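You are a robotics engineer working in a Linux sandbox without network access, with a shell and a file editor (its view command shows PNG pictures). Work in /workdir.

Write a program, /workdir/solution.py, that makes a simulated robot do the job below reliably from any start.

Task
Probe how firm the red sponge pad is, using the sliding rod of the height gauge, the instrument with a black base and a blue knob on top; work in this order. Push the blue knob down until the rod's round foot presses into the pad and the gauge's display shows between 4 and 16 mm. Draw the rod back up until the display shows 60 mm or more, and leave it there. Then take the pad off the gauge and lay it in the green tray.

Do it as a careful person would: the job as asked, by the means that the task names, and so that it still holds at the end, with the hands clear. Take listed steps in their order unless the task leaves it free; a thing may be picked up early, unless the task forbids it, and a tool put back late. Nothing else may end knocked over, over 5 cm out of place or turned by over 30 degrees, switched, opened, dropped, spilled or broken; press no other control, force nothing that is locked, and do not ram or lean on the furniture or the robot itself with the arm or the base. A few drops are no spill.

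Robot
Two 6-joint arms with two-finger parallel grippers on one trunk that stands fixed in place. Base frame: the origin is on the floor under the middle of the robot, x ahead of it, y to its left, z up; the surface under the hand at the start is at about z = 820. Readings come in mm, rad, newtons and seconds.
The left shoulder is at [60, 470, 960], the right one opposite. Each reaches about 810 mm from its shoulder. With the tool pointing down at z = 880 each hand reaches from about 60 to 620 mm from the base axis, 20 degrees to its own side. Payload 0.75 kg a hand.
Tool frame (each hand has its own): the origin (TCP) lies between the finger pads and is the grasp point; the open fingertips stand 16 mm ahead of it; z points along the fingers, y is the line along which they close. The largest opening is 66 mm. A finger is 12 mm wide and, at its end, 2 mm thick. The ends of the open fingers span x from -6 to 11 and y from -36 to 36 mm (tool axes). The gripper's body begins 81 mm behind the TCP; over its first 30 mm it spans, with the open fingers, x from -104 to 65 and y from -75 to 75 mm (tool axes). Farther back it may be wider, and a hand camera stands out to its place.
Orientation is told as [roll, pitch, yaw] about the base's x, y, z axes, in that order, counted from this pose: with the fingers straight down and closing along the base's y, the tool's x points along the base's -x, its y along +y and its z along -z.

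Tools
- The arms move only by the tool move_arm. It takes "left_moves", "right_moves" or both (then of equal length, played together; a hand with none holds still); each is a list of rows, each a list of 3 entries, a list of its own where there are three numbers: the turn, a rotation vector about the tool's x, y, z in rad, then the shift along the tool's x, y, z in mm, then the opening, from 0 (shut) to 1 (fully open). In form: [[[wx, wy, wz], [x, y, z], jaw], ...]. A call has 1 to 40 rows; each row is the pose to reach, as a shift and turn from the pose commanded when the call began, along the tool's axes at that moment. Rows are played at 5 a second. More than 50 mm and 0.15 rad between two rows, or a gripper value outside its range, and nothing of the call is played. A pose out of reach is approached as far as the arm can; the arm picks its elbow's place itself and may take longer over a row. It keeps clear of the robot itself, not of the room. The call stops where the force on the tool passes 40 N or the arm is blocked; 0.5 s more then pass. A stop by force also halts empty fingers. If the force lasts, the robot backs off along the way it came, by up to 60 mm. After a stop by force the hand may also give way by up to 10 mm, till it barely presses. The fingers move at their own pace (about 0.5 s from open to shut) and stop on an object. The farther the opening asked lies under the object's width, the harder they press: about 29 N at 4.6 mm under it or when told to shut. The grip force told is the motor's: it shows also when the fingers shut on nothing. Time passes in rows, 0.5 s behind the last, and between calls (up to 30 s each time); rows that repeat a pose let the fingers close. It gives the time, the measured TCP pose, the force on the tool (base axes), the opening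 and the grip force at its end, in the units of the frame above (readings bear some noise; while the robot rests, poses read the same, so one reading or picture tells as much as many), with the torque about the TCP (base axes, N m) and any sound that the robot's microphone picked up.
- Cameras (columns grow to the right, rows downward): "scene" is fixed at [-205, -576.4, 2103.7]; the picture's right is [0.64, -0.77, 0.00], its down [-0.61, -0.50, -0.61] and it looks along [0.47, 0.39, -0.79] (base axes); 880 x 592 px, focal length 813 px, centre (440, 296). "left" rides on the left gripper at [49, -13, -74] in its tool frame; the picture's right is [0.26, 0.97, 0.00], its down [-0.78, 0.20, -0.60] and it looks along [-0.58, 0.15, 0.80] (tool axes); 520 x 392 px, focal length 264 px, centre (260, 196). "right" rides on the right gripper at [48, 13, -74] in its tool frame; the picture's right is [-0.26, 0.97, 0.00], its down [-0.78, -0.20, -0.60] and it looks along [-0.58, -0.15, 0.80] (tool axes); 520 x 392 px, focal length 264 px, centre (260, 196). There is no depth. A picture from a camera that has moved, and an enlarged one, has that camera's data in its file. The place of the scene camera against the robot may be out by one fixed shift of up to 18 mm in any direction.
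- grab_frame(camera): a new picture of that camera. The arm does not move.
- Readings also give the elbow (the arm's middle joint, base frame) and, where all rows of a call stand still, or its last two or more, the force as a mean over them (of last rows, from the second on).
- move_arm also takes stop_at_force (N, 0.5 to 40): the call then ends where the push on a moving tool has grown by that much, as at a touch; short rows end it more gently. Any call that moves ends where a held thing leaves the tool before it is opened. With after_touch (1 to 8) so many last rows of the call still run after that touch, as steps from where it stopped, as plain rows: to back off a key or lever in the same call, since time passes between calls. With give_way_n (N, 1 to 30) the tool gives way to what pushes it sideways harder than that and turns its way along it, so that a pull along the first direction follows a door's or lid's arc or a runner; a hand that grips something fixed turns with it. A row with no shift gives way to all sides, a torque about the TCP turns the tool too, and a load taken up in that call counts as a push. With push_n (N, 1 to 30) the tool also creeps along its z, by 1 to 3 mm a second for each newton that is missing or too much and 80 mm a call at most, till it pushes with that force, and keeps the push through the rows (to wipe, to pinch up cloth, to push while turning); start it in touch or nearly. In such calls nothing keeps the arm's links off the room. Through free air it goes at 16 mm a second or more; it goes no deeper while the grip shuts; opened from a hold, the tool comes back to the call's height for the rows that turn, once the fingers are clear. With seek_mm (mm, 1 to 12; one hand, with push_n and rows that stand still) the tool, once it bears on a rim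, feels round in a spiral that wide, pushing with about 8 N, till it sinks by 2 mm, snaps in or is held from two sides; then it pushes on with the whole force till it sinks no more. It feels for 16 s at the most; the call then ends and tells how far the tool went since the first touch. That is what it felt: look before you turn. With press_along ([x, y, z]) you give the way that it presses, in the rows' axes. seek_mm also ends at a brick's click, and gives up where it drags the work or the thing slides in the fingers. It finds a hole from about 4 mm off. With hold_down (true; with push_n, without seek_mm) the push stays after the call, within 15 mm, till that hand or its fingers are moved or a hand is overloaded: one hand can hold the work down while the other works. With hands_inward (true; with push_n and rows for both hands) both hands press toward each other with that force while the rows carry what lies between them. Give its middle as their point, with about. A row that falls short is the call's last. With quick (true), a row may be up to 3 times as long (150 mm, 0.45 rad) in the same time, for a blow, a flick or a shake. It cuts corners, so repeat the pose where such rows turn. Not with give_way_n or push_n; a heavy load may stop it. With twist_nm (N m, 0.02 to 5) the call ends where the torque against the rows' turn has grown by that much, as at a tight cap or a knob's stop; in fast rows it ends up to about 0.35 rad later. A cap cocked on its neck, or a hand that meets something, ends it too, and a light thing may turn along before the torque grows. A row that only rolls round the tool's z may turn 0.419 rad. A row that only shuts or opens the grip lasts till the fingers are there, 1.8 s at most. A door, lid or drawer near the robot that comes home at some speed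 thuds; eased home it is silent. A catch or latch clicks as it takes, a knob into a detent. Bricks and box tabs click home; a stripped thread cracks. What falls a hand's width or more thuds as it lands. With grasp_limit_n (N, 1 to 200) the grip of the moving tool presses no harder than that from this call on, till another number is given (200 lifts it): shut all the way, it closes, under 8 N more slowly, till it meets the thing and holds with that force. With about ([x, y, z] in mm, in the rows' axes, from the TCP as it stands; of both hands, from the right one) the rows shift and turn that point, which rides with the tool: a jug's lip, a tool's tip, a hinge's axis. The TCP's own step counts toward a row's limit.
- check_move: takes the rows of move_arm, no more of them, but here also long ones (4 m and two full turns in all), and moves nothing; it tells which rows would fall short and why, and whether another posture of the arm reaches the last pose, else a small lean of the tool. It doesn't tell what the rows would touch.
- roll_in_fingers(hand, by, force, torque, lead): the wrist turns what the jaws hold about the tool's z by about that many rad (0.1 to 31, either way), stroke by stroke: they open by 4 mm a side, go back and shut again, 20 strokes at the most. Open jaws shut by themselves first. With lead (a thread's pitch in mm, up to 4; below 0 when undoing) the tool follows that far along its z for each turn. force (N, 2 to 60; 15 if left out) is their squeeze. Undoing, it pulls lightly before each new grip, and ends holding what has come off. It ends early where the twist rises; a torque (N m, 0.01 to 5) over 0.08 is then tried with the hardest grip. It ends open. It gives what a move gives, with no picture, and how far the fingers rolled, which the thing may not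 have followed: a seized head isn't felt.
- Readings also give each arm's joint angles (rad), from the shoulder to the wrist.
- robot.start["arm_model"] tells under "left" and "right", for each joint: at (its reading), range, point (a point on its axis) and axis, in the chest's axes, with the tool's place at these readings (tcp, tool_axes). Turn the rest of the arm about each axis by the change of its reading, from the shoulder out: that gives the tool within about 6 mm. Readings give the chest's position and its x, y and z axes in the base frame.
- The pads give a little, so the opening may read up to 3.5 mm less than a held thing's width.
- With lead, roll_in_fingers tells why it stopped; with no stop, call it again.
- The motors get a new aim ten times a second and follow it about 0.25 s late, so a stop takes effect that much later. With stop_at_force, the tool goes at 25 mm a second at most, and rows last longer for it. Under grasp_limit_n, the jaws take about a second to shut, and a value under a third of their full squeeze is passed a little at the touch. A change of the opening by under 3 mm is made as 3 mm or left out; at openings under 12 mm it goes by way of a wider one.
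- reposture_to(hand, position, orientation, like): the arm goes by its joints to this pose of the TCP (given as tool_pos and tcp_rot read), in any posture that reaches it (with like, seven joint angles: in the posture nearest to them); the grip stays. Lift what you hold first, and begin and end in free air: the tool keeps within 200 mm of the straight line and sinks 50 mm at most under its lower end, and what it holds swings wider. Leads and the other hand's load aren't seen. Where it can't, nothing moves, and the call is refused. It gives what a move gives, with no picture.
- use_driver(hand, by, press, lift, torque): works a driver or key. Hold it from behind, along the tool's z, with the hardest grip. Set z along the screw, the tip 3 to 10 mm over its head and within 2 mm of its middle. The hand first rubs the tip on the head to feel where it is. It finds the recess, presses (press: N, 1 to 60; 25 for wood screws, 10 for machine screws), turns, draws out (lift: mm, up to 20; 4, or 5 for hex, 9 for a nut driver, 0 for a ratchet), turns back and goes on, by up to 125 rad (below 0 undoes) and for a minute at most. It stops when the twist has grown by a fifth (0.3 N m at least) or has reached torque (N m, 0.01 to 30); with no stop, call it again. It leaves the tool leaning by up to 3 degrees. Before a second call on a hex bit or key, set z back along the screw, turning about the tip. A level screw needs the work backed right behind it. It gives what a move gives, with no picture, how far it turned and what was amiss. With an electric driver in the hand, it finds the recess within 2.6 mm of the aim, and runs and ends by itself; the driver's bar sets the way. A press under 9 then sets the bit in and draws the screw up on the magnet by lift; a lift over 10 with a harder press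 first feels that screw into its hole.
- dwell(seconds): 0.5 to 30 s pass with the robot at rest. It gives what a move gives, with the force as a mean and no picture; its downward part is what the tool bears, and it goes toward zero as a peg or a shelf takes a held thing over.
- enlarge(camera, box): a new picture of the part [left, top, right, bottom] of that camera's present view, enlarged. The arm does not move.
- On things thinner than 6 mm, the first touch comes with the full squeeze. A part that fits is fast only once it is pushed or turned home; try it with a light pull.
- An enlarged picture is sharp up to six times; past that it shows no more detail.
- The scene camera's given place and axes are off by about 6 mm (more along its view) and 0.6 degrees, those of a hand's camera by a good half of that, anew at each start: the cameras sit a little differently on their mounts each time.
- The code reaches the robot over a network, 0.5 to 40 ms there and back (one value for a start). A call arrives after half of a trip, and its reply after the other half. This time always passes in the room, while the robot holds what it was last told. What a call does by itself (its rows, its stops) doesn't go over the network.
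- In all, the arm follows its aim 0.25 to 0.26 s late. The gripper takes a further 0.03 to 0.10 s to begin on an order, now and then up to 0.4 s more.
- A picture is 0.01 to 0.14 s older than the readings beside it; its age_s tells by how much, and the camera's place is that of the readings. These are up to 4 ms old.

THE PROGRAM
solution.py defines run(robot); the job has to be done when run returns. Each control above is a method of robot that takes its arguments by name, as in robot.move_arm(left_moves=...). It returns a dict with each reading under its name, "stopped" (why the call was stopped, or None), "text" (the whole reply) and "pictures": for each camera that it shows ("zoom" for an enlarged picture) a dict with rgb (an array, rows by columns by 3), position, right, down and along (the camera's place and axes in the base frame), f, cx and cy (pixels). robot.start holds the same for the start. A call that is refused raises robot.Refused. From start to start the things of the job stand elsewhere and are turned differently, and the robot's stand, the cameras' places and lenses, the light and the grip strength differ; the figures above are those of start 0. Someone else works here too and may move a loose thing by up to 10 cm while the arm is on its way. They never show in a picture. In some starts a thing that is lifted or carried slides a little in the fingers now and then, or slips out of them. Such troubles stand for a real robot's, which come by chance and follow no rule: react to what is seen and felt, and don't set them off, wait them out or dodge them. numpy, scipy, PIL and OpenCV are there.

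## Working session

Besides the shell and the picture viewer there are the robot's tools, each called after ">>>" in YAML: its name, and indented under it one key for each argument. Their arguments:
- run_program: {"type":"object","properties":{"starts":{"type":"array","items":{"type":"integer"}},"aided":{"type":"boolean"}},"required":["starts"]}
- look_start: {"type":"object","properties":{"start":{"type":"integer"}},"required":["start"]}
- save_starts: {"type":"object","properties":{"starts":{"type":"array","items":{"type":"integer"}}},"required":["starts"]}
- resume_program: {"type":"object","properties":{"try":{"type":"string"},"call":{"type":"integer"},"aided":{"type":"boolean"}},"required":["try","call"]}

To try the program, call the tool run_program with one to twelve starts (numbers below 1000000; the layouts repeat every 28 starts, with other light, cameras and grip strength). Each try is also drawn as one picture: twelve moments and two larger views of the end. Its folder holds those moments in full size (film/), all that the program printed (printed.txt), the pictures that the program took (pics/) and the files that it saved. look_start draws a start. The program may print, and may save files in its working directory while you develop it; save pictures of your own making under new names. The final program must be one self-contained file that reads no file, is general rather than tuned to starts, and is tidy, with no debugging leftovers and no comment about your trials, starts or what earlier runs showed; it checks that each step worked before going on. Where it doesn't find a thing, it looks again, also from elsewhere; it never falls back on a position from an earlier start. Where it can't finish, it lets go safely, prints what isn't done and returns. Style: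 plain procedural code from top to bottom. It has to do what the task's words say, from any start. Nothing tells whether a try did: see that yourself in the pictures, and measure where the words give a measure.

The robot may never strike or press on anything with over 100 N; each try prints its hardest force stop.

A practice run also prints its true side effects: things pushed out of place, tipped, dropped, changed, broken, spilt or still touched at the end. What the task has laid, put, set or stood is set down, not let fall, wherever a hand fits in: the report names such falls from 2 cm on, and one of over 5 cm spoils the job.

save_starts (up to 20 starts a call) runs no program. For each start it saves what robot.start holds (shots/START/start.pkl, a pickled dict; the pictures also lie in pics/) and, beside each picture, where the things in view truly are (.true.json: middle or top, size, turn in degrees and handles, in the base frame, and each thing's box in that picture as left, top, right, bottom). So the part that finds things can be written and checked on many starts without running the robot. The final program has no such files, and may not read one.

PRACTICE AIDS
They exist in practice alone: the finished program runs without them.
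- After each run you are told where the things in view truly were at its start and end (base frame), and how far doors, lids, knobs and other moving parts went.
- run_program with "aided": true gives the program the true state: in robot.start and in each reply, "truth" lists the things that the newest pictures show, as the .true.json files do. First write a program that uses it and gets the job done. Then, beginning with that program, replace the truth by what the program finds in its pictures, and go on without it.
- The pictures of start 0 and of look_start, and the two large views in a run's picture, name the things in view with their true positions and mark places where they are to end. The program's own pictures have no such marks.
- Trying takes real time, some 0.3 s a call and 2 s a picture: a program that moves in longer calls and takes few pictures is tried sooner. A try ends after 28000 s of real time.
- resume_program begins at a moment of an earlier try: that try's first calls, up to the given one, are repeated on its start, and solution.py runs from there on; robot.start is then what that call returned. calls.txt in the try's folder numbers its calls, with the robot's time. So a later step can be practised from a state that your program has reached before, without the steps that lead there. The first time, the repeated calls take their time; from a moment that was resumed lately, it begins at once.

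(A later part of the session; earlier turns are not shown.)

```bash
cd /workdir && sed -n '/Rod drawn up/,$p' runs/018_start150/trace.txt | cut -c1-210
```

```text
Rod drawn up: the display shows 66.8 mm.
 [32] t=28.6 r to [ 300.6 -469.6 1158.2] err [-4.3 -4.8  6.9] [ 1.1 -2.1  0.3] F [2.3, 1.1, 7.1] w 65.8 0.1 j [  1. 109.  -2.]  
 [33] t=31.9 l to [ 300.6  470.7 1158.2] err [-0.6  0.  -4.8] [-1.  -0.3 -0.5] F [-7.3, 0.4, -9.4] w 65.9 0.0 j [  1. 108.  -1.]  
 [34]   gauge (array([ 530.7, -230.4,  820. ]), np.float64(-0.2))
 [34]   find green (array([429.2, 182.5, 840. ]), np.float64(72.0)) 0.89
 [34]   find red (array([ 516.7, -237.3,  848. ]), np.float64(88.5)) 0.78
 [34]   find red (array([ 509.8, -231.5,  868. ]), np.float64(88.9)) 0.77
   pinch (np.float64(20.088708879591422), 'right', (array([-29. ,  13. ,  -4.5]), np.float64(-45.0), 40))
 [35] t=34.5 r to [ 430.3 -325.3  996.8] err [-4.5 -2.9  0.7] [-0.6  0.1 -0.1] F [1.4, -1.9, 6.2] w 65.8 0.1 j [ 56.  32. -77.]  
 [36] t=35.5 r to [ 454.1 -302.4  946.8] err [-3.6  1.  -7.4] [0.1 0.8 0.2] F [-11.1, -4.8, 1.0] w 65.8 0.1 j [ 77.  25. -98.]  
 [37]   pad [ 517.9 -206.1  875.1] [-1.9 17.3  7.1] [-0.1 -1.7 89.6] 1.0  
   rests [ 509.9 -231.5  868. ] [ 0.  -0.  88.9]
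   pinch (np.float64(20.00408521449971), 'right', (array([-29. ,  13. ,  -4.5]), np.float64(-45.0), 40))
 [38] t=37.3 r to [ 471.6 -267.8  924.8] err [ 1.5 -1.4  0.2] [-0.1 -0.1 -0.3] F [-10.7, -4.8, 2.6] w 65.8 0.0 j [  89.   22. -106.]  
 [39]   pad [ 518.8 -207.3  874.9] [ 0.9 -1.1 -0.3] [-0.3 -1.9 89.5] 1.0  
 [40] t=38.4 r to [ 482.4 -259.1  904.4] err [ 1.9 -1.5  0.3] [-0.2  0.2 -0.4] F [-11.3, -4.2, 3.5] w 65.8 0.1 j [  97.   21. -115.]  
 [41]   pad [ 520.1 -208.3  874.8] [ 1.3 -1.  -0. ] [-0.1 -2.  89.4] 0.84  
 [42] t=39.5 r to [ 490.8 -253.1  890.3] err [ 0.2 -0.3  0.2] [0.2 0.  0.1] F [-12.5, -4.3, 4.1] w 65.8 0.1 j [ 104.   22. -121.]  
 [43] t=40.4 r to [ 500.8 -243.3  887.3] err [-0.9  0.9  1.2] [0.2 0.1 0.1] F [-11.6, -5.5, 3.7] w 65.9 0.0 j [ 103.   21. -119.]  
   touch None
 [44] t=42.1 r to [ 505.2 -240.8  882.2] err [0. 0. 0.] [0. 0. 0.] F [-5.5, -2.4, 9.0] w 65.9 0.3 j [ 109.   21. -126.]  
 [45] t=44.4 r to [ 505.2 -240.8  882.2] err [0.1 0.9 0. ] [ 0.1 -0.1  0.2] F [-4.0, -4.0, 6.0] w 48.0 1.8 j [ 110.   22. -127.]  
 [46] t=46.4 r to [ 505.3 -239.9  882.2] err [0.2 0.2 0. ] [0. 0. 0.] F [-4.4, -2.8, 5.5] w 32.5 3.4 j [ 110.   22. -126.]  
 [46]   hold right offset [ 8.  25.3  7.1] 
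 [47] t=47.3 r to [ 484.7 -258.1  911.6] err [ -1.9   1.5 -15.6] [-0.4  1.6  0.2] F [12.7, 4.4, -6.1] w 31.9 2.1 j [  91.   19. -108.]  
 [48] t=48.1 r to [ 484.7 -258.1  911.6] err [-2.9 -0.4 -2.5] [-0.5  1.   0.1] F [6.5, 4.0, -5.0] w 31.6 1.7 j [  87.   19. -104.]  
 [48]   hold right offset [10.2 23.2  6.8] 
 [49] t=49.6 r to [ 386.4 -245.8  935.6] err [ 3.8 -3.4  2.3] [-0.2 -1.2 -0.5] F [12.2, 4.9, -3.9] w 31.5 1.0 j [  86.   23. -107.]  
 [49]   hold right offset [10.2 23.2  6.8] 
 [50]   find green (array([429.2, 182.5, 840. ]), np.float64(72.0)) 0.89
   spot [419.9 154.  831. ] yaw 115 dip 55 room [31.1] gap 13 strain 5.3
 [51] t=53.8 r to [427.4 135.6 935.6] err [-2.7 -0.3  3.7] [-0.4 -0.3  0.1] F [-14.5, -19.1, -1.2] w 31.4 0.1 j [ 20.  33. -27.]  
 [52] t=55.3 r to [424.7 135.3 939.3] err [0.1 0.2 0.1] [ 0.  -0.3  0.1] F [-9.9, -15.3, 0.1] w 26.3 0.1 j [ 20.  33. -27.]  
 [53] t=56.8 r to [424.8 135.5 939.4] err [-0.6  0.3  0.3] [0.2 0.2 0.1] F [-8.9, -13.3, 1.9] w 19.3 0.2 j [ 21.  33. -28.]  
 [54] t=58.2 r to [424.2 135.8 939.7] err [0.3 0.1 0. ] [ 0.1 -0.2 -0.1] F [-2.6, -3.3, 2.4] w 13.3 0.0 j [ 21.  33. -28.]  
 [54]   hold None offset None 
   !! check_hold the pad is not in the fingers
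Trying to lay the pad in the tray: the pad is not in the fingers.
 [55] t=60.3 r to [424.5 135.9 939.7] err [-0.5  0.4  0.1] [-0.   0.1  0.2] F [3.8, 6.5, 1.0] w 65.2 0.0 j [ 21.  33. -28.]  
 [56] t=61.2 r to [424.  136.3 967.8] err [ -0.2  -0.8 -19. ] [-1.1  0.6 -0.5] F [-8.3, -12.3, -5.8] w 65.2 0.1 j [ 18.  37. -25.]  
 [57] t=62.2 r to [424.  136.3 967.8] err [-1.  1. -9.] [-0.8  0.6  0.4] F [-3.6, -4.4, -7.5] w 65.2 0.1 j [ 19.  38. -25.]  
 [58] t=63.3 r to [ 397.7   65.  1023.1] err [0.6 1.3 7. ] [ 0.8 -0.4  0.2] F [12.9, 19.0, 3.1] w 65.2 0.1 j [ 23.  36. -32.]  
 [59] t=66.6 r to [ 300.6 -469.6 1158.2] err [-8.7 -5.9  2.2] [ 2.4 -1.   0.1] F [-8.9, 0.4, -11.5] w 65.2 0.0 j [  3. 109.  -3.]  
 [60]   gauge (array([ 530.6, -230.4,  820. ]), np.float64(-0.1))
 [60]   find green (array([429.2, 182.8, 840. ]), np.float64(71.9)) 0.67
 [60]   find red (array([404.6,  84.6, 848. ]), np.float64(34.2)) 0.74
 [60]   find red (array([408.8,  82.8, 831. ]), np.float64(34.0)) 0.74
   pinch (np.float64(13.03316748967751), 'left', (array([-29. ,  13. ,  -4.5]), np.float64(-45.0), 60))
 [61] t=70.0 l to [279.1  96.5 962.5] err [ 1.   5.1 -1.2] [0.8 0.  0.3] F [-3.8, 12.6, -1.9] w 65.9 0.1 j [-32.  56.  75.]  
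 [62] t=70.9 l to [311.5  90.2 912.5] err [-2.3 -3.2 -0.3] [ 0.1  0.  -0.3] F [-4.5, 11.3, 0.7] w 65.9 0.1 j [-34.  48.  77.]  
 [63]   pad [402.4  93.8 861.1] [-6.4 11.  30.1] [-20.2  21.2  28.8] 0.86  
   rests [401.5  84.7 856.9] [-20.2  21.2  28.8]
   pinch (np.float64(18.189355892428125), 'left', (array([-29. ,  13. ,  -4.5]), np.float64(-45.0), 70))
 [64] t=73.0 l to [335.5 104.4 920.1] err [  2.3  -4.4 -11.4] [ 1.2  0.6 -0.6] F [8.7, -11.0, -2.9] w 65.9 0.0 j [24. 27. 23.]  
 [65]   pad [405.4  95.1 854.8] [ 3.   1.3 -6.3] [-17.2  20.2  31.3] 0.74  
 [66] t=74.1 l to [352.2 100.3 894.2] err [-2.9  2.3 10.9] [-1.6 -0.6  0.1] F [-8.7, 8.7, 0.5] w 65.9 0.1 j [22. 26. 25.]  
 [67]   pad [404.1  95.4 855.2] [-1.3  0.3  0.4] [-17.2  20.   31.1] 0.76  
 [68] t=75.4 l to [360.6  99.1 880.5] err [-0.3 -0.1  1.4] [0.  0.3 0.4] F [-8.5, 7.1, 1.9] w 65.9 0.1 j [21. 26. 24.]  
 [69] t=76.3 l to [374.4  96.6 877.5] err [ 2.  -0.9 -1.4] [ 0.1 -0.2  0.3] F [-10.2, 8.7, 1.6] w 65.9 0.0 j [22. 26. 22.]  
 [70] t=77.1 l to [374.4  96.6 872.5] err [ 2.3 -2.1  3. ] [-0.4 -0.1 -0.4] F [-0.5, -0.7, 4.6] w 65.9 0.1 j [24. 26. 20.]  
 [71] t=79.0 l to [376.7  94.5 875.5] err [ 1.4  0.5 -0.3] [-0.  -0.2  0.3] F [0.8, -1.4, 4.7] w 48.2 1.8 j [24. 25. 20.]  
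 [72] t=80.7 l to [378.1  95.  875.2] err [ 0.1  0.4 -0.4] [ 0.2 -0.1 -0.2] F [-2.1, 3.0, 2.8] w 33.5 1.9 j [23. 25. 20.]  
 [72]   hold left offset [0.8 9.1 4.2] 
 [73] t=82.0 l to [370.1  93.5 930.5] err [-1.8  3.2 -4.6] [0.1 0.7 0.2] F [-6.1, 9.9, -1.8] w 33.5 1.5 j [-15.  54.  47.]  
 [73]   hold left offset [ 2.5 10.7 -1.7] 
 [74]   find green (array([428.6, 183.3, 840. ]), np.float64(71.7)) 0.61
   spot [438.  211.7 831. ] yaw 37 dip 70 room [33.7] gap 25 strain 3.4
 [75] t=84.1 l to [407.2 215.6 930.5] err [-0.4 -3.5 -7.3] [ 1.   0.6 -0.3] F [9.9, -10.5, -1.3] w 33.5 1.4 j [-15.  49.  42.]  
 [76] t=85.0 l to [407.2 215.6 930.5] err [ 0.2 -0.3 -0.3] [-0.1  0.1  0.3] F [10.2, -10.1, -1.3] w 33.5 1.6 j [-14.  48.  42.]  
 [76]   hold left offset [ 2.5 10.7 -1.7] 
 [77]   find green (array([428.8, 182.6, 840. ]), np.float64(72.1)) 0.52
 [78] t=86.3 l to [407.2 215.6 869.5] err [ 2.3 -2.2 14.5] [-1.3 -1.3  0.2] F [1.6, -1.0, 5.7] w 33.5 1.3 j [-18.  38.  46.]  
 [79] t=87.0 l to [407.2 215.6 869.5] err [ 0.5  0.4 -0.5] [ 0.2 -0.1 -0.2] F [0.2, -0.9, 4.6] w 33.5 2.0 j [-18.  38.  46.]  
 [79]   hold left offset [ 2.5 10.7 -1.7] 
 [80] t=87.7 l to [407.2 215.6 851.5] err [-0.5  0.7  1. ] [-0.  -0.3 -0.2] F [1.6, -1.9, 5.4] w 33.5 1.2 j [-19.  35.  48.]  
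 [80]   hold left offset [ 2.5 10.7 -1.7] 
   touch None
 [81] t=89.4 l to [407.5 215.8 844.2] err [0. 0. 0.] [0. 0. 0.] F [2.2, -2.0, 7.8] w 33.5 1.8 j [-20.  33.  49.]  
 [82] t=90.7 l to [407.5 215.8 850.2] err [-1.9  1.5 -6.7] [0.4 0.8 0.1] F [-3.0, 4.0, -2.9] w 38.4 0.1 j [-19.  34.  48.]  
 [83] t=91.4 l to [405.6 217.3 849.5] err [-1.3  0.9 -6. ] [0.4 0.4 0.1] F [1.8, -0.8, -4.7] w 31.5 2.2 j [-19.  34.  48.]  
 [84] t=92.1 l to [404.3 218.2 849.5] err [-2.3  2.2 -5. ] [0.6 0.6 0.1] F [1.5, 0.2, -7.5] w 31.4 2.0 j [-19.  35.  47.]  
 [85] t=92.8 l to [402.  220.4 850.5] err [-0.7  0.6 -1.5] [0.1 0.3 0. ] F [-0.4, 1.1, -9.5] w 31.4 1.9 j [-18.  37.  47.]  
 [86] t=94.4 l to [401.3 221.  849. ] err [ 0.  -0.1  0.9] [ 0.1 -0.   0. ] F [0.7, 0.2, -8.0] w 65.9 0.1 j [-18.  37.  47.]  
 [87] t=95.3 l to [401.3 220.9 877.9] err [-0.1  0.2 -0.6] [0. 0. 0.] F [0.4, 0.3, -8.8] w 65.9 0.1 j [-17.  41.  44.]  
 [88] t=96.4 l to [369.9 223.5 972.2] err [ 2.   0.7 -0.7] [-0.  -0.3  0.2] F [1.1, 0.5, -8.0] w 65.9 0.1 j [-14.  57.  43.]  
 [89] t=98.5 l to [ 300.6  470.7 1158.2] err [-4.2  0.9  4.3] [-1.5 -0.8 -0.2] F [-5.0, -0.9, -9.6] w 65.9 0.0 j [  2. 109.  -1.]  
 [90]   gauge (array([ 530.6, -230.4,  820. ]), np.float64(-0.0))
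 [90]   find green (array([428.9, 185. , 840. ]), np.float64(71.8)) 0.88
 [90]   find red (array([436.7, 210.6, 848. ]), np.float64(35.7)) 1.0
 [90]   find red (array([441.8, 210.8, 831. ]), np.float64(35.7)) 1.0
The pad lies in the tray.
 [91] t=102.4 l to [ 341.6  -80.2 1074.5] err [ 2.2  7.8 -4.5] [1.  0.6 0.4] F [-5.6, 16.8, -3.9] w 65.9 0.1 j [-36.  48.  48.]  
 [92]   display 66.6
Rod drawn up: the display shows 66.6 mm.
 [93] t=105.8 l to [ 300.6  470.7 1158.2] err [ 0.5 -6.1 -3.5] [-1.3 -0.8 -0.7] F [-8.1, 0.0, -9.3] w 65.9 0.1 j [  1. 107.  -0.]  
Done.
```

View /workdir/runs/018_start150/film.png

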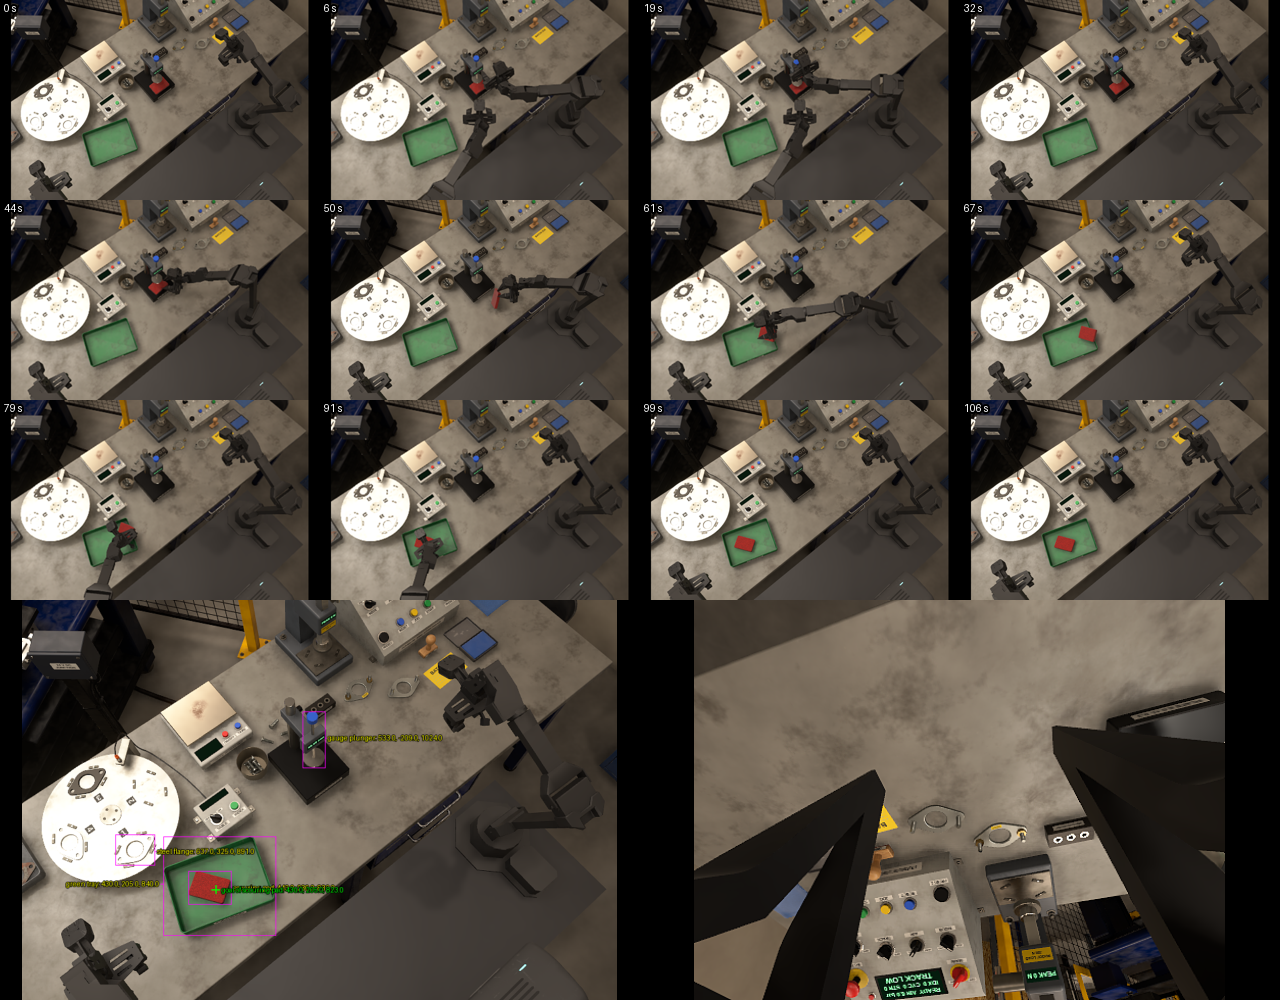

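```bash
cd /workdir && for d in runs/018_*; do echo -n "$d: "; sed -n '/ hold /,$p' $d/trace.txt | grep -o ' w [0-9.]* [0-9.-]*' | awk '$2<60{printf "%s/%s ", $2,$3}'; echo; done; ls runs/018_start150/film runs/018_start150; python3 - <<'E'
from PIL import Image
import glob
fs=sorted(glob.glob('/workdir/runs/018_start150/film/*'))
print(fs, Image.open(fs[0]).size)
E
```

```text
runs/018_start1040: 32.0/1.6 32.0/1.9 32.0/1.8 32.0/1.0 32.0/2.5 32.0/2.0 31.9/1.6 32.2/2.4 32.2/2.5 32.2/1.9 32.2/2.9 32.0/2.2 32.0/0.9 32.0/1.9 
runs/018_start139: 32.8/2.0 32.8/1.8 32.8/2.1 32.8/1.6 32.8/1.6 32.5/1.8 32.8/1.7 33.0/2.3 33.0/1.7 32.8/2.1 33.0/2.2 33.0/2.5 33.0/2.3 32.8/1.5 32.8/2.2 
runs/018_start150: 31.9/2.1 31.6/1.7 31.5/1.0 31.4/0.1 26.3/0.1 19.3/0.2 13.3/0.0 48.2/1.8 33.5/1.9 33.5/1.5 33.5/1.4 33.5/1.6 33.5/1.3 33.5/2.0 33.5/1.2 33.5/1.8 38.4/0.1 31.5/2.2 31.4/2.0 31.4/1.9 
runs/018_start161: 31.6/2.3 31.3/1.4 31.3/1.7 31.3/2.2 31.3/1.5 31.3/1.8 31.3/1.9 31.6/2.2 31.3/1.7 31.3/1.6 31.3/1.5 31.6/2.1 31.6/2.6 31.3/1.8 50.2/1.1 31.6/2.9 32.2/2.2 32.2/2.1 32.2/1.8 31.9/1.8 31.9/1.4 31.9/0.8 31.9/1.6 31.9/1.2 31.9/1.5 31.6/0.5 31.6/1.0 
runs/018_start2051: 31.3/1.9 31.3/1.8 31.3/1.8 31.3/2.0 31.3/2.1 32.2/0.7 25.1/2.9 25.2/3.6 25.2/3.0 25.1/3.2 25.1/3.2 25.1/3.0 25.1/3.0 24.8/2.1 
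runs/018_start3062: 31.9/1.6 31.9/1.9 31.9/1.8 31.9/1.5 31.9/1.3 31.9/1.5 31.9/1.3 31.9/2.5 32.2/2.8 32.2/2.0 31.9/1.9 31.9/1.6 31.6/1.3 48.7/3.3 25.2/4.6 31.4/1.9 31.4/2.0 31.4/1.8 31.4/1.7 31.4/1.5 32.2/1.2 32.5/1.5 32.5/1.9 32.5/1.9 32.5/1.5 32.2/1.3 
runs/018_start40073: 33.5/2.5 33.5/2.1 33.5/2.0 33.5/1.8 33.5/1.3 33.5/2.2 33.5/1.3 33.5/1.7 33.5/2.2 33.5/2.6 33.5/2.6 33.5/2.0 33.5/1.8 33.5/1.7 33.5/1.7 33.5/1.2 
runs/018_start50084: 33.6/2.1 33.6/1.9 33.6/1.3 33.6/1.6 33.6/2.0 33.6/1.4 33.3/1.5 33.6/1.6 33.6/2.4 33.6/2.7 33.6/1.7 33.6/1.9 33.6/1.4 33.6/1.8 33.3/1.1 
runs/018_start60095: 32.2/2.3 32.2/2.0 32.2/1.5 32.2/1.6 32.2/1.2 32.2/1.9 32.2/1.8 32.5/2.1 32.5/2.8 32.5/2.6 32.5/2.1 32.2/1.9 32.2/1.9 32.2/2.1 
runs/018_start700106: 31.3/2.2 31.3/1.5 31.3/1.7 31.3/2.0 31.3/2.0 31.9/2.1 32.2/2.2 32.2/2.3 32.2/2.2 32.2/2.2 32.2/2.3 32.2/1.8 32.2/1.9 
runs/018_start800117: 31.3/1.9 32.2/2.0 32.2/1.7 32.2/2.4 32.2/1.8 32.2/1.5 32.2/1.8 32.2/1.4 32.2/2.3 32.2/1.3 32.2/1.3 32.2/2.1 32.2/1.9 32.2/1.4 32.2/1.9 32.2/1.5 32.2/1.6 
runs/018_start900128: 31.6/2.3 31.6/2.1 31.6/1.9 31.6/1.9 31.6/1.9 31.6/1.8 31.2/1.7 31.4/1.6 31.6/1.7 31.6/1.6 31.6/2.1 31.6/2.0 31.6/1.9 31.6/1.8 31.6/1.7 31.4/0.9 
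runs/018_start150:
calls.txt
film
film.png
log.pkl
pics
printed.txt
solution.py
trace.txt

runs/018_start150/film:
00_0s.png
01_6s.png
02_19s.png
03_32s.png
04_44s.png
05_50s.png
06_61s.png
07_67s.png
08_79s.png
09_91s.png
10_99s.png
11_106s.png
['/workdir/runs/018_start150/film/00_0s.png', '/workdir/runs/018_start150/film/01_6s.png', '/workdir/runs/018_start150/film/02_19s.png', '/workdir/runs/018_start150/film/03_32s.png', '/workdir/runs/018_start150/film/04_44s.png', '/workdir/runs/018_start150/film/05_50s.png', '/workdir/runs/018_start150/film/06_61s.png', '/workdir/runs/018_start150/film/07_67s.png', '/workdir/runs/018_start150/film/08_79s.png', '/workdir/runs/018_start150/film/09_91s.png', '/workdir/runs/018_start150/film/10_99s.png', '/workdir/runs/018_start150/film/11_106s.png'] (640, 400)
```

```bash
cd /workdir && python3 - <<'E'
from PIL import Image
fs=['04_44s','05_50s','06_61s','07_67s']
M=Image.new('RGB',(1280,800))
for i,f in enumerate(fs):
    im=Image.open(f'runs/018_start150/film/{f}.png').crop((200,120,456,280) if i<2 else (140,200,396,360)).resize((640,400),Image.LANCZOS).point(lambda v:int(255*(v/255)**.7))
    M.paste(im,(640*(i%2),400*(i//2)))
M.save('/tmp/m.png')
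E
sed -n 44,56p runs/018_start150/calls.txt | cut -c1-250; sed -n 80,86p runs/018_start150/calls.txt | cut -c1-250
```

```text
44 42.1 s move_arm
45 44.4 s move_arm
46 46.4 s move_arm
47 47.3 s move_arm
48 48.1 s move_arm
49 49.6 s move_arm
50 49.6 s grab_frame
51 53.8 s move_arm
52 55.3 s move_arm
53 56.8 s move_arm
54 58.2 s move_arm
55 60.3 s move_arm
56 61.2 s move_arm
80 87.7 s move_arm
81 89.4 s move_arm
82 90.7 s move_arm
83 91.4 s move_arm
84 92.1 s move_arm
85 92.8 s move_arm
86 94.4 s move_arm
```

View /tmp/m.png

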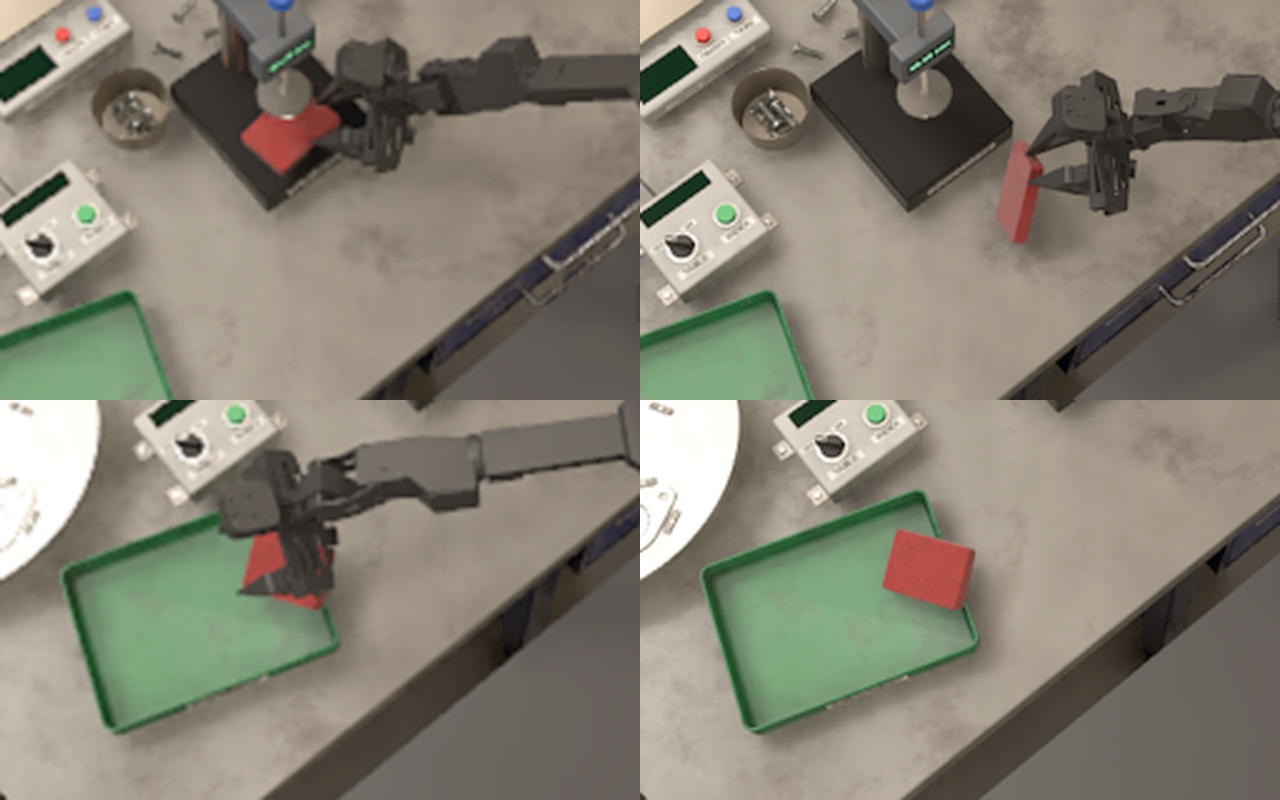

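```bash
cd /workdir && ls dev; for f in dev/x1.py dev/x2.py dev/x3.py; do echo "--- $f"; cat $f | cut -c1-200; done; ls runs | cut -d_ -f1 | uniq -c | tr '\n' ' '
```

```text
base.py
e1.py
e2.py
e3.py
e4.py
e5.py
e6.py
fits.py
h.py
mkdig.py
mont.py
pics.py
t1.py
t10.py
t2.py
t3.py
t4.py
t5.py
t6.py
t7.py
t8.py
t9.py
vis.py
x1.py
x2.py
x3.py
x4.py
--- dev/x1.py

np.set_printoptions(suppress=True, precision=2, linewidth=220)
def run(robot):
    job = SimpleNamespace(robot=robot, readings=dict(robot.dwell(seconds=0.5)), jaw={'right': .5, 'left': 1})
    print(job.readings['right_joint angles'], job.readings['right_elbow'], job.readings['right_tcp_rot'])
    t = tool_pose(job, 'right')
    goal = np.array([413.1, -86.3, 910.1]), pointing(41, 40)
    shift, spin = local(t, goal[0]), Rotation.from_matrix(t[1].T @ goal[1]).as_rotvec()
    rows = [[(spin * k / 7).tolist(), (shift * k / 7).tolist(), .5] for k in range(1, 8)]
    r = robot.check_move(right_moves=rows); print({k: v for k, v in r.items() if k != 'truth'})
    for k in range(2):
        move(job, 'right', goal, 25)
        print({k: v for k, v in job.readings.items() if k != 'truth' and not k.startswith('left')})
--- dev/x2.py

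def run(robot):
    global PINCH_DEPTH, PINCH_HEIGHT, PINCH_JAW
    job = SimpleNamespace(
        robot=robot, readings=dict(robot.start), cameras={}, gauge=None, tray=None,
        jaw={hand: 1.0 for hand in SHOULDERS}, offset={hand: np.zeros(3) for hand in SHOULDERS},
        reading=ROD_TRAVEL, holder=None, laid=False)
    job.home = {hand: tool_pose(job, hand) for hand in SHOULDERS}
    for hand in SHOULDERS: calibrate(job, hand)
    rng = np.random.default_rng(int(robot.start['pictures']['scene']['rgb'].sum()))
    pad = survey(job)
    def state():
        hand_picture(job, 'right'); t = _T['scouring pad']; tip = placed(tool_pose(job, 'right'), FINGERTIP)
        d = np.array(t['centre']) - tip
        return f"F {job.readings['right_grasp_force']} w {job.readings['right_grip_width']} d {np.hypot(*d[:2]):.0f} dz {d[2]:.0f} span {np.ptp([c[2] for c in t['corners']])} [{_T['n']}]"
    for trial in range(5):
        PINCH_DEPTH, PINCH_HEIGHT, PINCH_JAW = rng.choice([27, 31]), rng.choice([-5, -2, 1]), rng.choice([.5, .38, .26, .14])
        try:
            hand, pinch = pinch_pad(job, pad, ['right'])
            o = [state()]
            level = turn('z', heading(pad[1][:, 0]))
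            backward = level @ turn('z', pinch[1]) @ [-20, 0, 0]
            bring_pad(job, hand, at_carry_height((pad[0] + backward * (trial == 0), level)), pinch, 6)
            o += [state()]
            spot = before_gauge(job) + [-30, -10, 0]
            bring_pad(job, hand, (spot, level), pinch, 20)
            a = tool_pose(job, hand)[1]
            rows = [[[0, 0, 0], (a.T @ np.array(v, float)).tolist(), float(PINCH_JAW)] for v in [(0, -45, 0), (0, 0, 0), (-45, 0, 0), (0, 0, 0), (0, 0, 48), (0, 0, 0)] * 2]
            job.readings.update(robot.move_arm(right_moves=rows))
            o += [state()]
            print(f'depth {PINCH_DEPTH} h {PINCH_HEIGHT} jaw {PINCH_JAW} dip {pinch[2]} |', ' | '.join(o))
            bring_pad(job, hand, (np.r_[spot[:2], 830], level), pinch, 5)
            job.holder = None
            let_go(job, hand)
        except Trouble as e:
            print(f'depth {PINCH_DEPTH} h {PINCH_HEIGHT} jaw {PINCH_JAW} TROUBLE', e); withdraw(job)
        pad = survey(job)
--- dev/x3.py
def run(robot):
    global PINCH_DEPTH, PINCH_JAW, PINCH_DIPS, TOUCH_N
    job = SimpleNamespace(
        robot=robot, readings=dict(robot.start), cameras={}, gauge=None, tray=None,
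        jaw={hand: 1.0 for hand in SHOULDERS}, offset={hand: np.zeros(3) for hand in SHOULDERS},
        reading=ROD_TRAVEL, holder=None, laid=False)
    job.home = {hand: tool_pose(job, hand) for hand in SHOULDERS}
    for hand in SHOULDERS: calibrate(job, hand)
    rng = np.random.default_rng(int(robot.start['pictures']['scene']['rgb'].sum()))
    pad = survey(job)
    def state():
        hand_picture(job, 'right'); t = _T['scouring pad']; tip = placed(tool_pose(job, 'right'), FINGERTIP)
        d = np.array(t['centre']) - tip
        return f"F {job.readings['right_grasp_force']} d {np.hypot(*d[:2]):.0f} dz {d[2]:.0f} span {np.ptp([c[2] for c in t['corners']])} [{_T['n']}]"
    for trial in range(NTRIAL):
        PINCH_DEPTH, PINCH_JAW, TOUCH_N = 29, float(rng.choice([.54, .46, .38])), 3
        try:
            for dip in rng.permutation([36, 45, 55, 65, 75]):
                PINCH_DIPS = [dip]
                try: choose_pinch(job, pad, ['right']); break
                except Trouble: pass
            hand, pinch = pinch_pad(job, pad, ['right'])
            o = [state()]
            level = turn('z', heading(pad[1][:, 0]))
            backward = level @ turn('z', pinch[1]) @ [-20, 0, 0]
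            bring_pad(job, hand, at_carry_height((pad[0] + backward * (trial == 0), level)), pinch, 6)
            o += [state()]
            spot = before_gauge(job) + [-30, rng.choice([30, 110]) * (trial > 0), 0]
            bring_pad(job, hand, (spot, level), pinch, 20)
            a = tool_pose(job, hand)[1]
            rows = [[[0, 0, 0], (a.T @ np.array(v, float)).tolist(), float(PINCH_JAW)] for v in [(0, -45, 0), (0, 0, 0), (-45, 0, 0), (0, 0, 0), (0, 0, 48), (0, 0, 0)] * 2]
            job.readings.update(robot.move_arm(right_moves=rows))
            o += [state()]
            print(f' R jaw {PINCH_JAW} dip {pinch[2]} touch {job.first.round()} {job.touch[0].round()} |', ' | '.join(o))
            bring_pad(job, hand, (np.r_[spot[:2], 840], level), pinch, 8)
            touch_down(job, hand)
            print(' S', state())
            job.holder = None
            let_go(job, hand)
        except Trouble as e:
            print(f'R depth {PINCH_DEPTH} jaw {PINCH_JAW} TROUBLE', str(e)[:80]); withdraw(job)
        pad = survey(job)
NTRIAL = 5
      1 003       2 004       1 005       1 006       1 007       1 008       2 009       3 010       1 011      10 012       2 013       6 014       7 015       8 016      10 017      12 018 
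```

```bash
cd /workdir && cat runs/015_*/trace.txt | grep '^ R' | sed 's/touch \[[^|]*|/|/; s/\[[0-9]*\]//g' | sort | cut -c1-150
```

```text
 R jaw 0.38 dip 36 | F 4.0 d 27 dz 0 span 7.0  | F 3.4 d 29 dz -14 span 21.0  | F 1.9 d 27 dz -24 span 50.0 
 R jaw 0.38 dip 36 | F 4.1 d 30 dz 1 span 6.0  | F 3.1 d 29 dz -15 span 33.0  | F 2.7 d 29 dz -15 span 26.0 
 R jaw 0.38 dip 36 | F 4.1 d 30 dz 6 span 5.0  | F 2.3 d 34 dz -5 span 16.0  | F 1.3 d 26 dz -31 span 82.0 
 R jaw 0.38 dip 45 | F 3.6 d 22 dz 1 span 4.0  | F 2.6 d 27 dz -7 span 22.0  | F 1.2 d 19 dz -32 span 71.0 
 R jaw 0.38 dip 45 | F 3.9 d 28 dz 3 span 5.0  | F 2.5 d 33 dz -12 span 17.0  | F 1.4 d 25 dz -32 span 76.0 
 R jaw 0.38 dip 45 | F 4.3 d 46 dz 4 span 8.0  | F 2.5 d 45 dz -15 span 12.0  | F 1.5 d 40 dz -32 span 77.0 
 R jaw 0.38 dip 55 | F 3.1 d 34 dz 5 span 6.0  | F 2.5 d 37 dz -8 span 24.0  | F 2.7 d 37 dz -9 span 25.0 
 R jaw 0.38 dip 55 | F 3.9 d 36 dz 6 span 2.0  | F 3.5 d 33 dz 1 span 5.0  | F 3.0 d 32 dz -13 span 28.0 
 R jaw 0.38 dip 55 | F 4.4 d 31 dz 5 span 6.0  | F 2.7 d 36 dz -2 span 8.0  | F 0.5 d 27 dz -32 span 85.0 
 R jaw 0.38 dip 65 | F 2.6 d 40 dz 10 span 11.0  | F 3.3 d 40 dz 10 span 7.0  | F 2.9 d 40 dz 11 span 9.0 
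 R jaw 0.38 dip 65 | F 2.9 d 41 dz 10 span 11.0  | F 3.4 d 42 dz 11 span 3.0  | F 2.9 d 41 dz 13 span 6.0 
 R jaw 0.38 dip 65 | F 3.0 d 33 dz 6 span 10.0  | F 3.2 d 33 dz 4 span 1.0  | F 3.2 d 33 dz 5 span 7.0 
 R jaw 0.38 dip 75 | F 2.5 d 35 dz 8 span 5.0  | F 2.7 d 35 dz 2 span 12.0  | F 2.9 d 34 dz 3 span 9.0 
 R jaw 0.38 dip 75 | F 3.0 d 40 dz 9 span 3.0  | F 3.2 d 40 dz 4 span 10.0  | F 3.2 d 41 dz 6 span 8.0 
 R jaw 0.38 dip 75 | F 3.4 d 34 dz 8 span 2.0  | F 3.3 d 35 dz 1 span 11.0  | F 3.6 d 35 dz 3 span 8.0 
 R jaw 0.38 dip 75 | F 3.9 d 41 dz 10 span 5.0  | F 3.3 d 41 dz 7 span 7.0  | F 3.1 d 42 dz 7 span 5.0 
 R jaw 0.38 dip 75 | F 4.2 d 37 dz 4 span 2.0  | F 3.1 d 35 dz -1 span 16.0  | F 3.6 d 36 dz -1 span 12.0 
 R jaw 0.38 dip 75 | F 6.4 d 39 dz 8 span 10.0  | F 3.0 d 39 dz 3 span 11.0  | F 3.3 d 40 dz 5 span 9.0 
 R jaw 0.46 dip 45 | F 2.4 d 35 dz 9 span 7.0  | F 2.1 d 38 dz -1 span 11.0  | F 1.6 d 38 dz -3 span 9.0 
 R jaw 0.46 dip 45 | F 3.2 d 29 dz -0 span 6.0  | F 2.5 d 31 dz -12 span 28.0  | F 2.0 d 32 dz -11 span 26.0 
 R jaw 0.46 dip 65 | F 1.7 d 34 dz 7 span 3.0  | F 2.7 d 33 dz 5 span 2.0  | F 2.3 d 33 dz 6 span 5.0 
 R jaw 0.46 dip 65 | F 1.8 d 41 dz 11 span 3.0  | F 1.9 d 41 dz 11 span 10.0  | F 2.0 d 42 dz 12 span 7.0 
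 R jaw 0.46 dip 65 | F 5.0 d 36 dz 4 span 5.0  | F 2.4 d 35 dz 1 span 7.0  | F 2.4 d 33 dz 2 span 7.0 
 R jaw 0.46 dip 65 | F 5.3 d 37 dz 4 span 3.0  | F 2.0 d 36 dz 1 span 5.0  | F 2.1 d 37 dz 2 span 6.0 
 R jaw 0.46 dip 75 | F 2.5 d 32 dz 6 span 6.0  | F 1.9 d 33 dz 2 span 24.0  | F 2.4 d 34 dz 4 span 22.0 
 R jaw 0.46 dip 75 | F 2.7 d 35 dz 6 span 3.0  | F 2.2 d 35 dz 1 span 13.0  | F 2.0 d 35 dz 2 span 10.0 
 R jaw 0.46 dip 75 | F 3.3 d 32 dz 5 span 6.0  | F 2.6 d 33 dz 6 span 19.0  | F 2.5 d 33 dz 6 span 19.0 
 R jaw 0.46 dip 75 | F 4.0 d 45 dz 8 span 4.0  | F 2.2 d 46 dz 5 span 6.0  | F 2.1 d 46 dz 8 span 7.0 
 R jaw 0.54 dip 36 | F 2.3 d 40 dz 12 span 6.0  | F 2.6 d 43 dz 4 span 6.0  | F 1.7 d 44 dz 7 span 10.0 
 R jaw 0.54 dip 36 | F 2.9 d 32 dz -1 span 2.0  | F 1.8 d 33 dz -20 span 37.0  | F 1.9 d 34 dz -20 span 32.0 
 R jaw 0.54 dip 45 | F 1.7 d 31 dz -4 span 7.0  | F 1.7 d 40 dz -5 span 15.0  | F 1.9 d 40 dz -1 span 12.0 
 R jaw 0.54 dip 65 | F 1.9 d 42 dz 9 span 4.0  | F 1.7 d 42 dz 10 span 4.0  | F 1.9 d 41 dz 11 span 8.0 
 R jaw 0.54 dip 65 | F 2.6 d 34 dz 6 span 5.0  | F 1.1 d 35 dz 3 span 4.0  | F 2.1 d 35 dz 5 span 4.0 
 R jaw 0.54 dip 75 | F 2.5 d 43 dz 9 span 3.0  | F 1.9 d 46 dz 6 span 7.0  | F 1.9 d 46 dz 7 span 8.0 
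```

```bash
cd /workdir && grep -H DROP runs/017_*/trace.txt | cut -c1-160; python3 - <<'E'
from PIL import Image
import glob,re
ds=sorted(glob.glob('/workdir/runs/017_*'))
M=Image.new('RGB',(1900,600))
for i,d in enumerate(ds):
    fs=sorted(glob.glob(d+'/pics/*scene*.png'))
    print(d[-12:], len(fs), end='; ')
E
ls runs/017_start2/pics | head -30
```

```text
runs/017_start0/trace.txt:DROP rim 15 TRUE [403.0, -196.0, 828.0] [829.0, 827.0, 827.0, 827.0]
runs/017_start11/trace.txt:DROP rim -28 TRUE [363.0, -37.0, 874.0] [885.0, 862.0, 864.0, 887.0]
runs/017_start13/trace.txt:DROP tray -45 TRUE [315.0, 111.0, 849.0] [853.0, 837.0, 845.0, 864.0]
runs/017_start17/trace.txt:DROP rim -15 TRUE [413.0, -33.0, 860.0] [885.0, 836.0, 836.0, 884.0]
runs/017_start2/trace.txt:DROP base 22 TRUE [437.0, -230.0, 847.0] [863.0, 862.0, 832.0, 832.0]
runs/017_start20/trace.txt:DROP base 26 TRUE [439.0, -209.0, 848.0] [864.0, 863.0, 832.0, 832.0]
runs/017_start25/trace.txt:DROP base 5 TRUE [388.0, -255.0, 828.0] [827.0, 827.0, 829.0, 827.0]
runs/017_start27/trace.txt:DROP rim 21 TRUE [428.0, -93.0, 853.0] [833.0, 875.0, 873.0, 832.0]
runs/017_start5/trace.txt:DROP tray -45 TRUE [354.0, 82.0, 848.0] [852.0, 837.0, 844.0, 863.0]
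runs/017_start8/trace.txt:DROP base 20 TRUE [490.0, -223.0, 848.0] [864.0, 864.0, 831.0, 831.0]
s/017_start0 8; /017_start11 8; /017_start13 13; /017_start17 10; s/017_start2 9; /017_start20 9; /017_start25 9; /017_start27 11; s/017_start5 9; s/017_start8 9; 000_left.json
000_left.png
000_right.json
000_right.png
000_scene.json
000_scene.png
001_scene.json
001_scene.png
004_right.json
004_right.png
007_right.json
007_right.png
009_right.json
009_right.png
016_right.json
016_right.png
019_right.json
019_right.png
024_scene.json
024_scene.png
026_right.json
026_right.png
032_scene.json
032_scene.png
035_right.json
035_right.png
040_right.json
040_right.png
043_right.json
043_right.png
```

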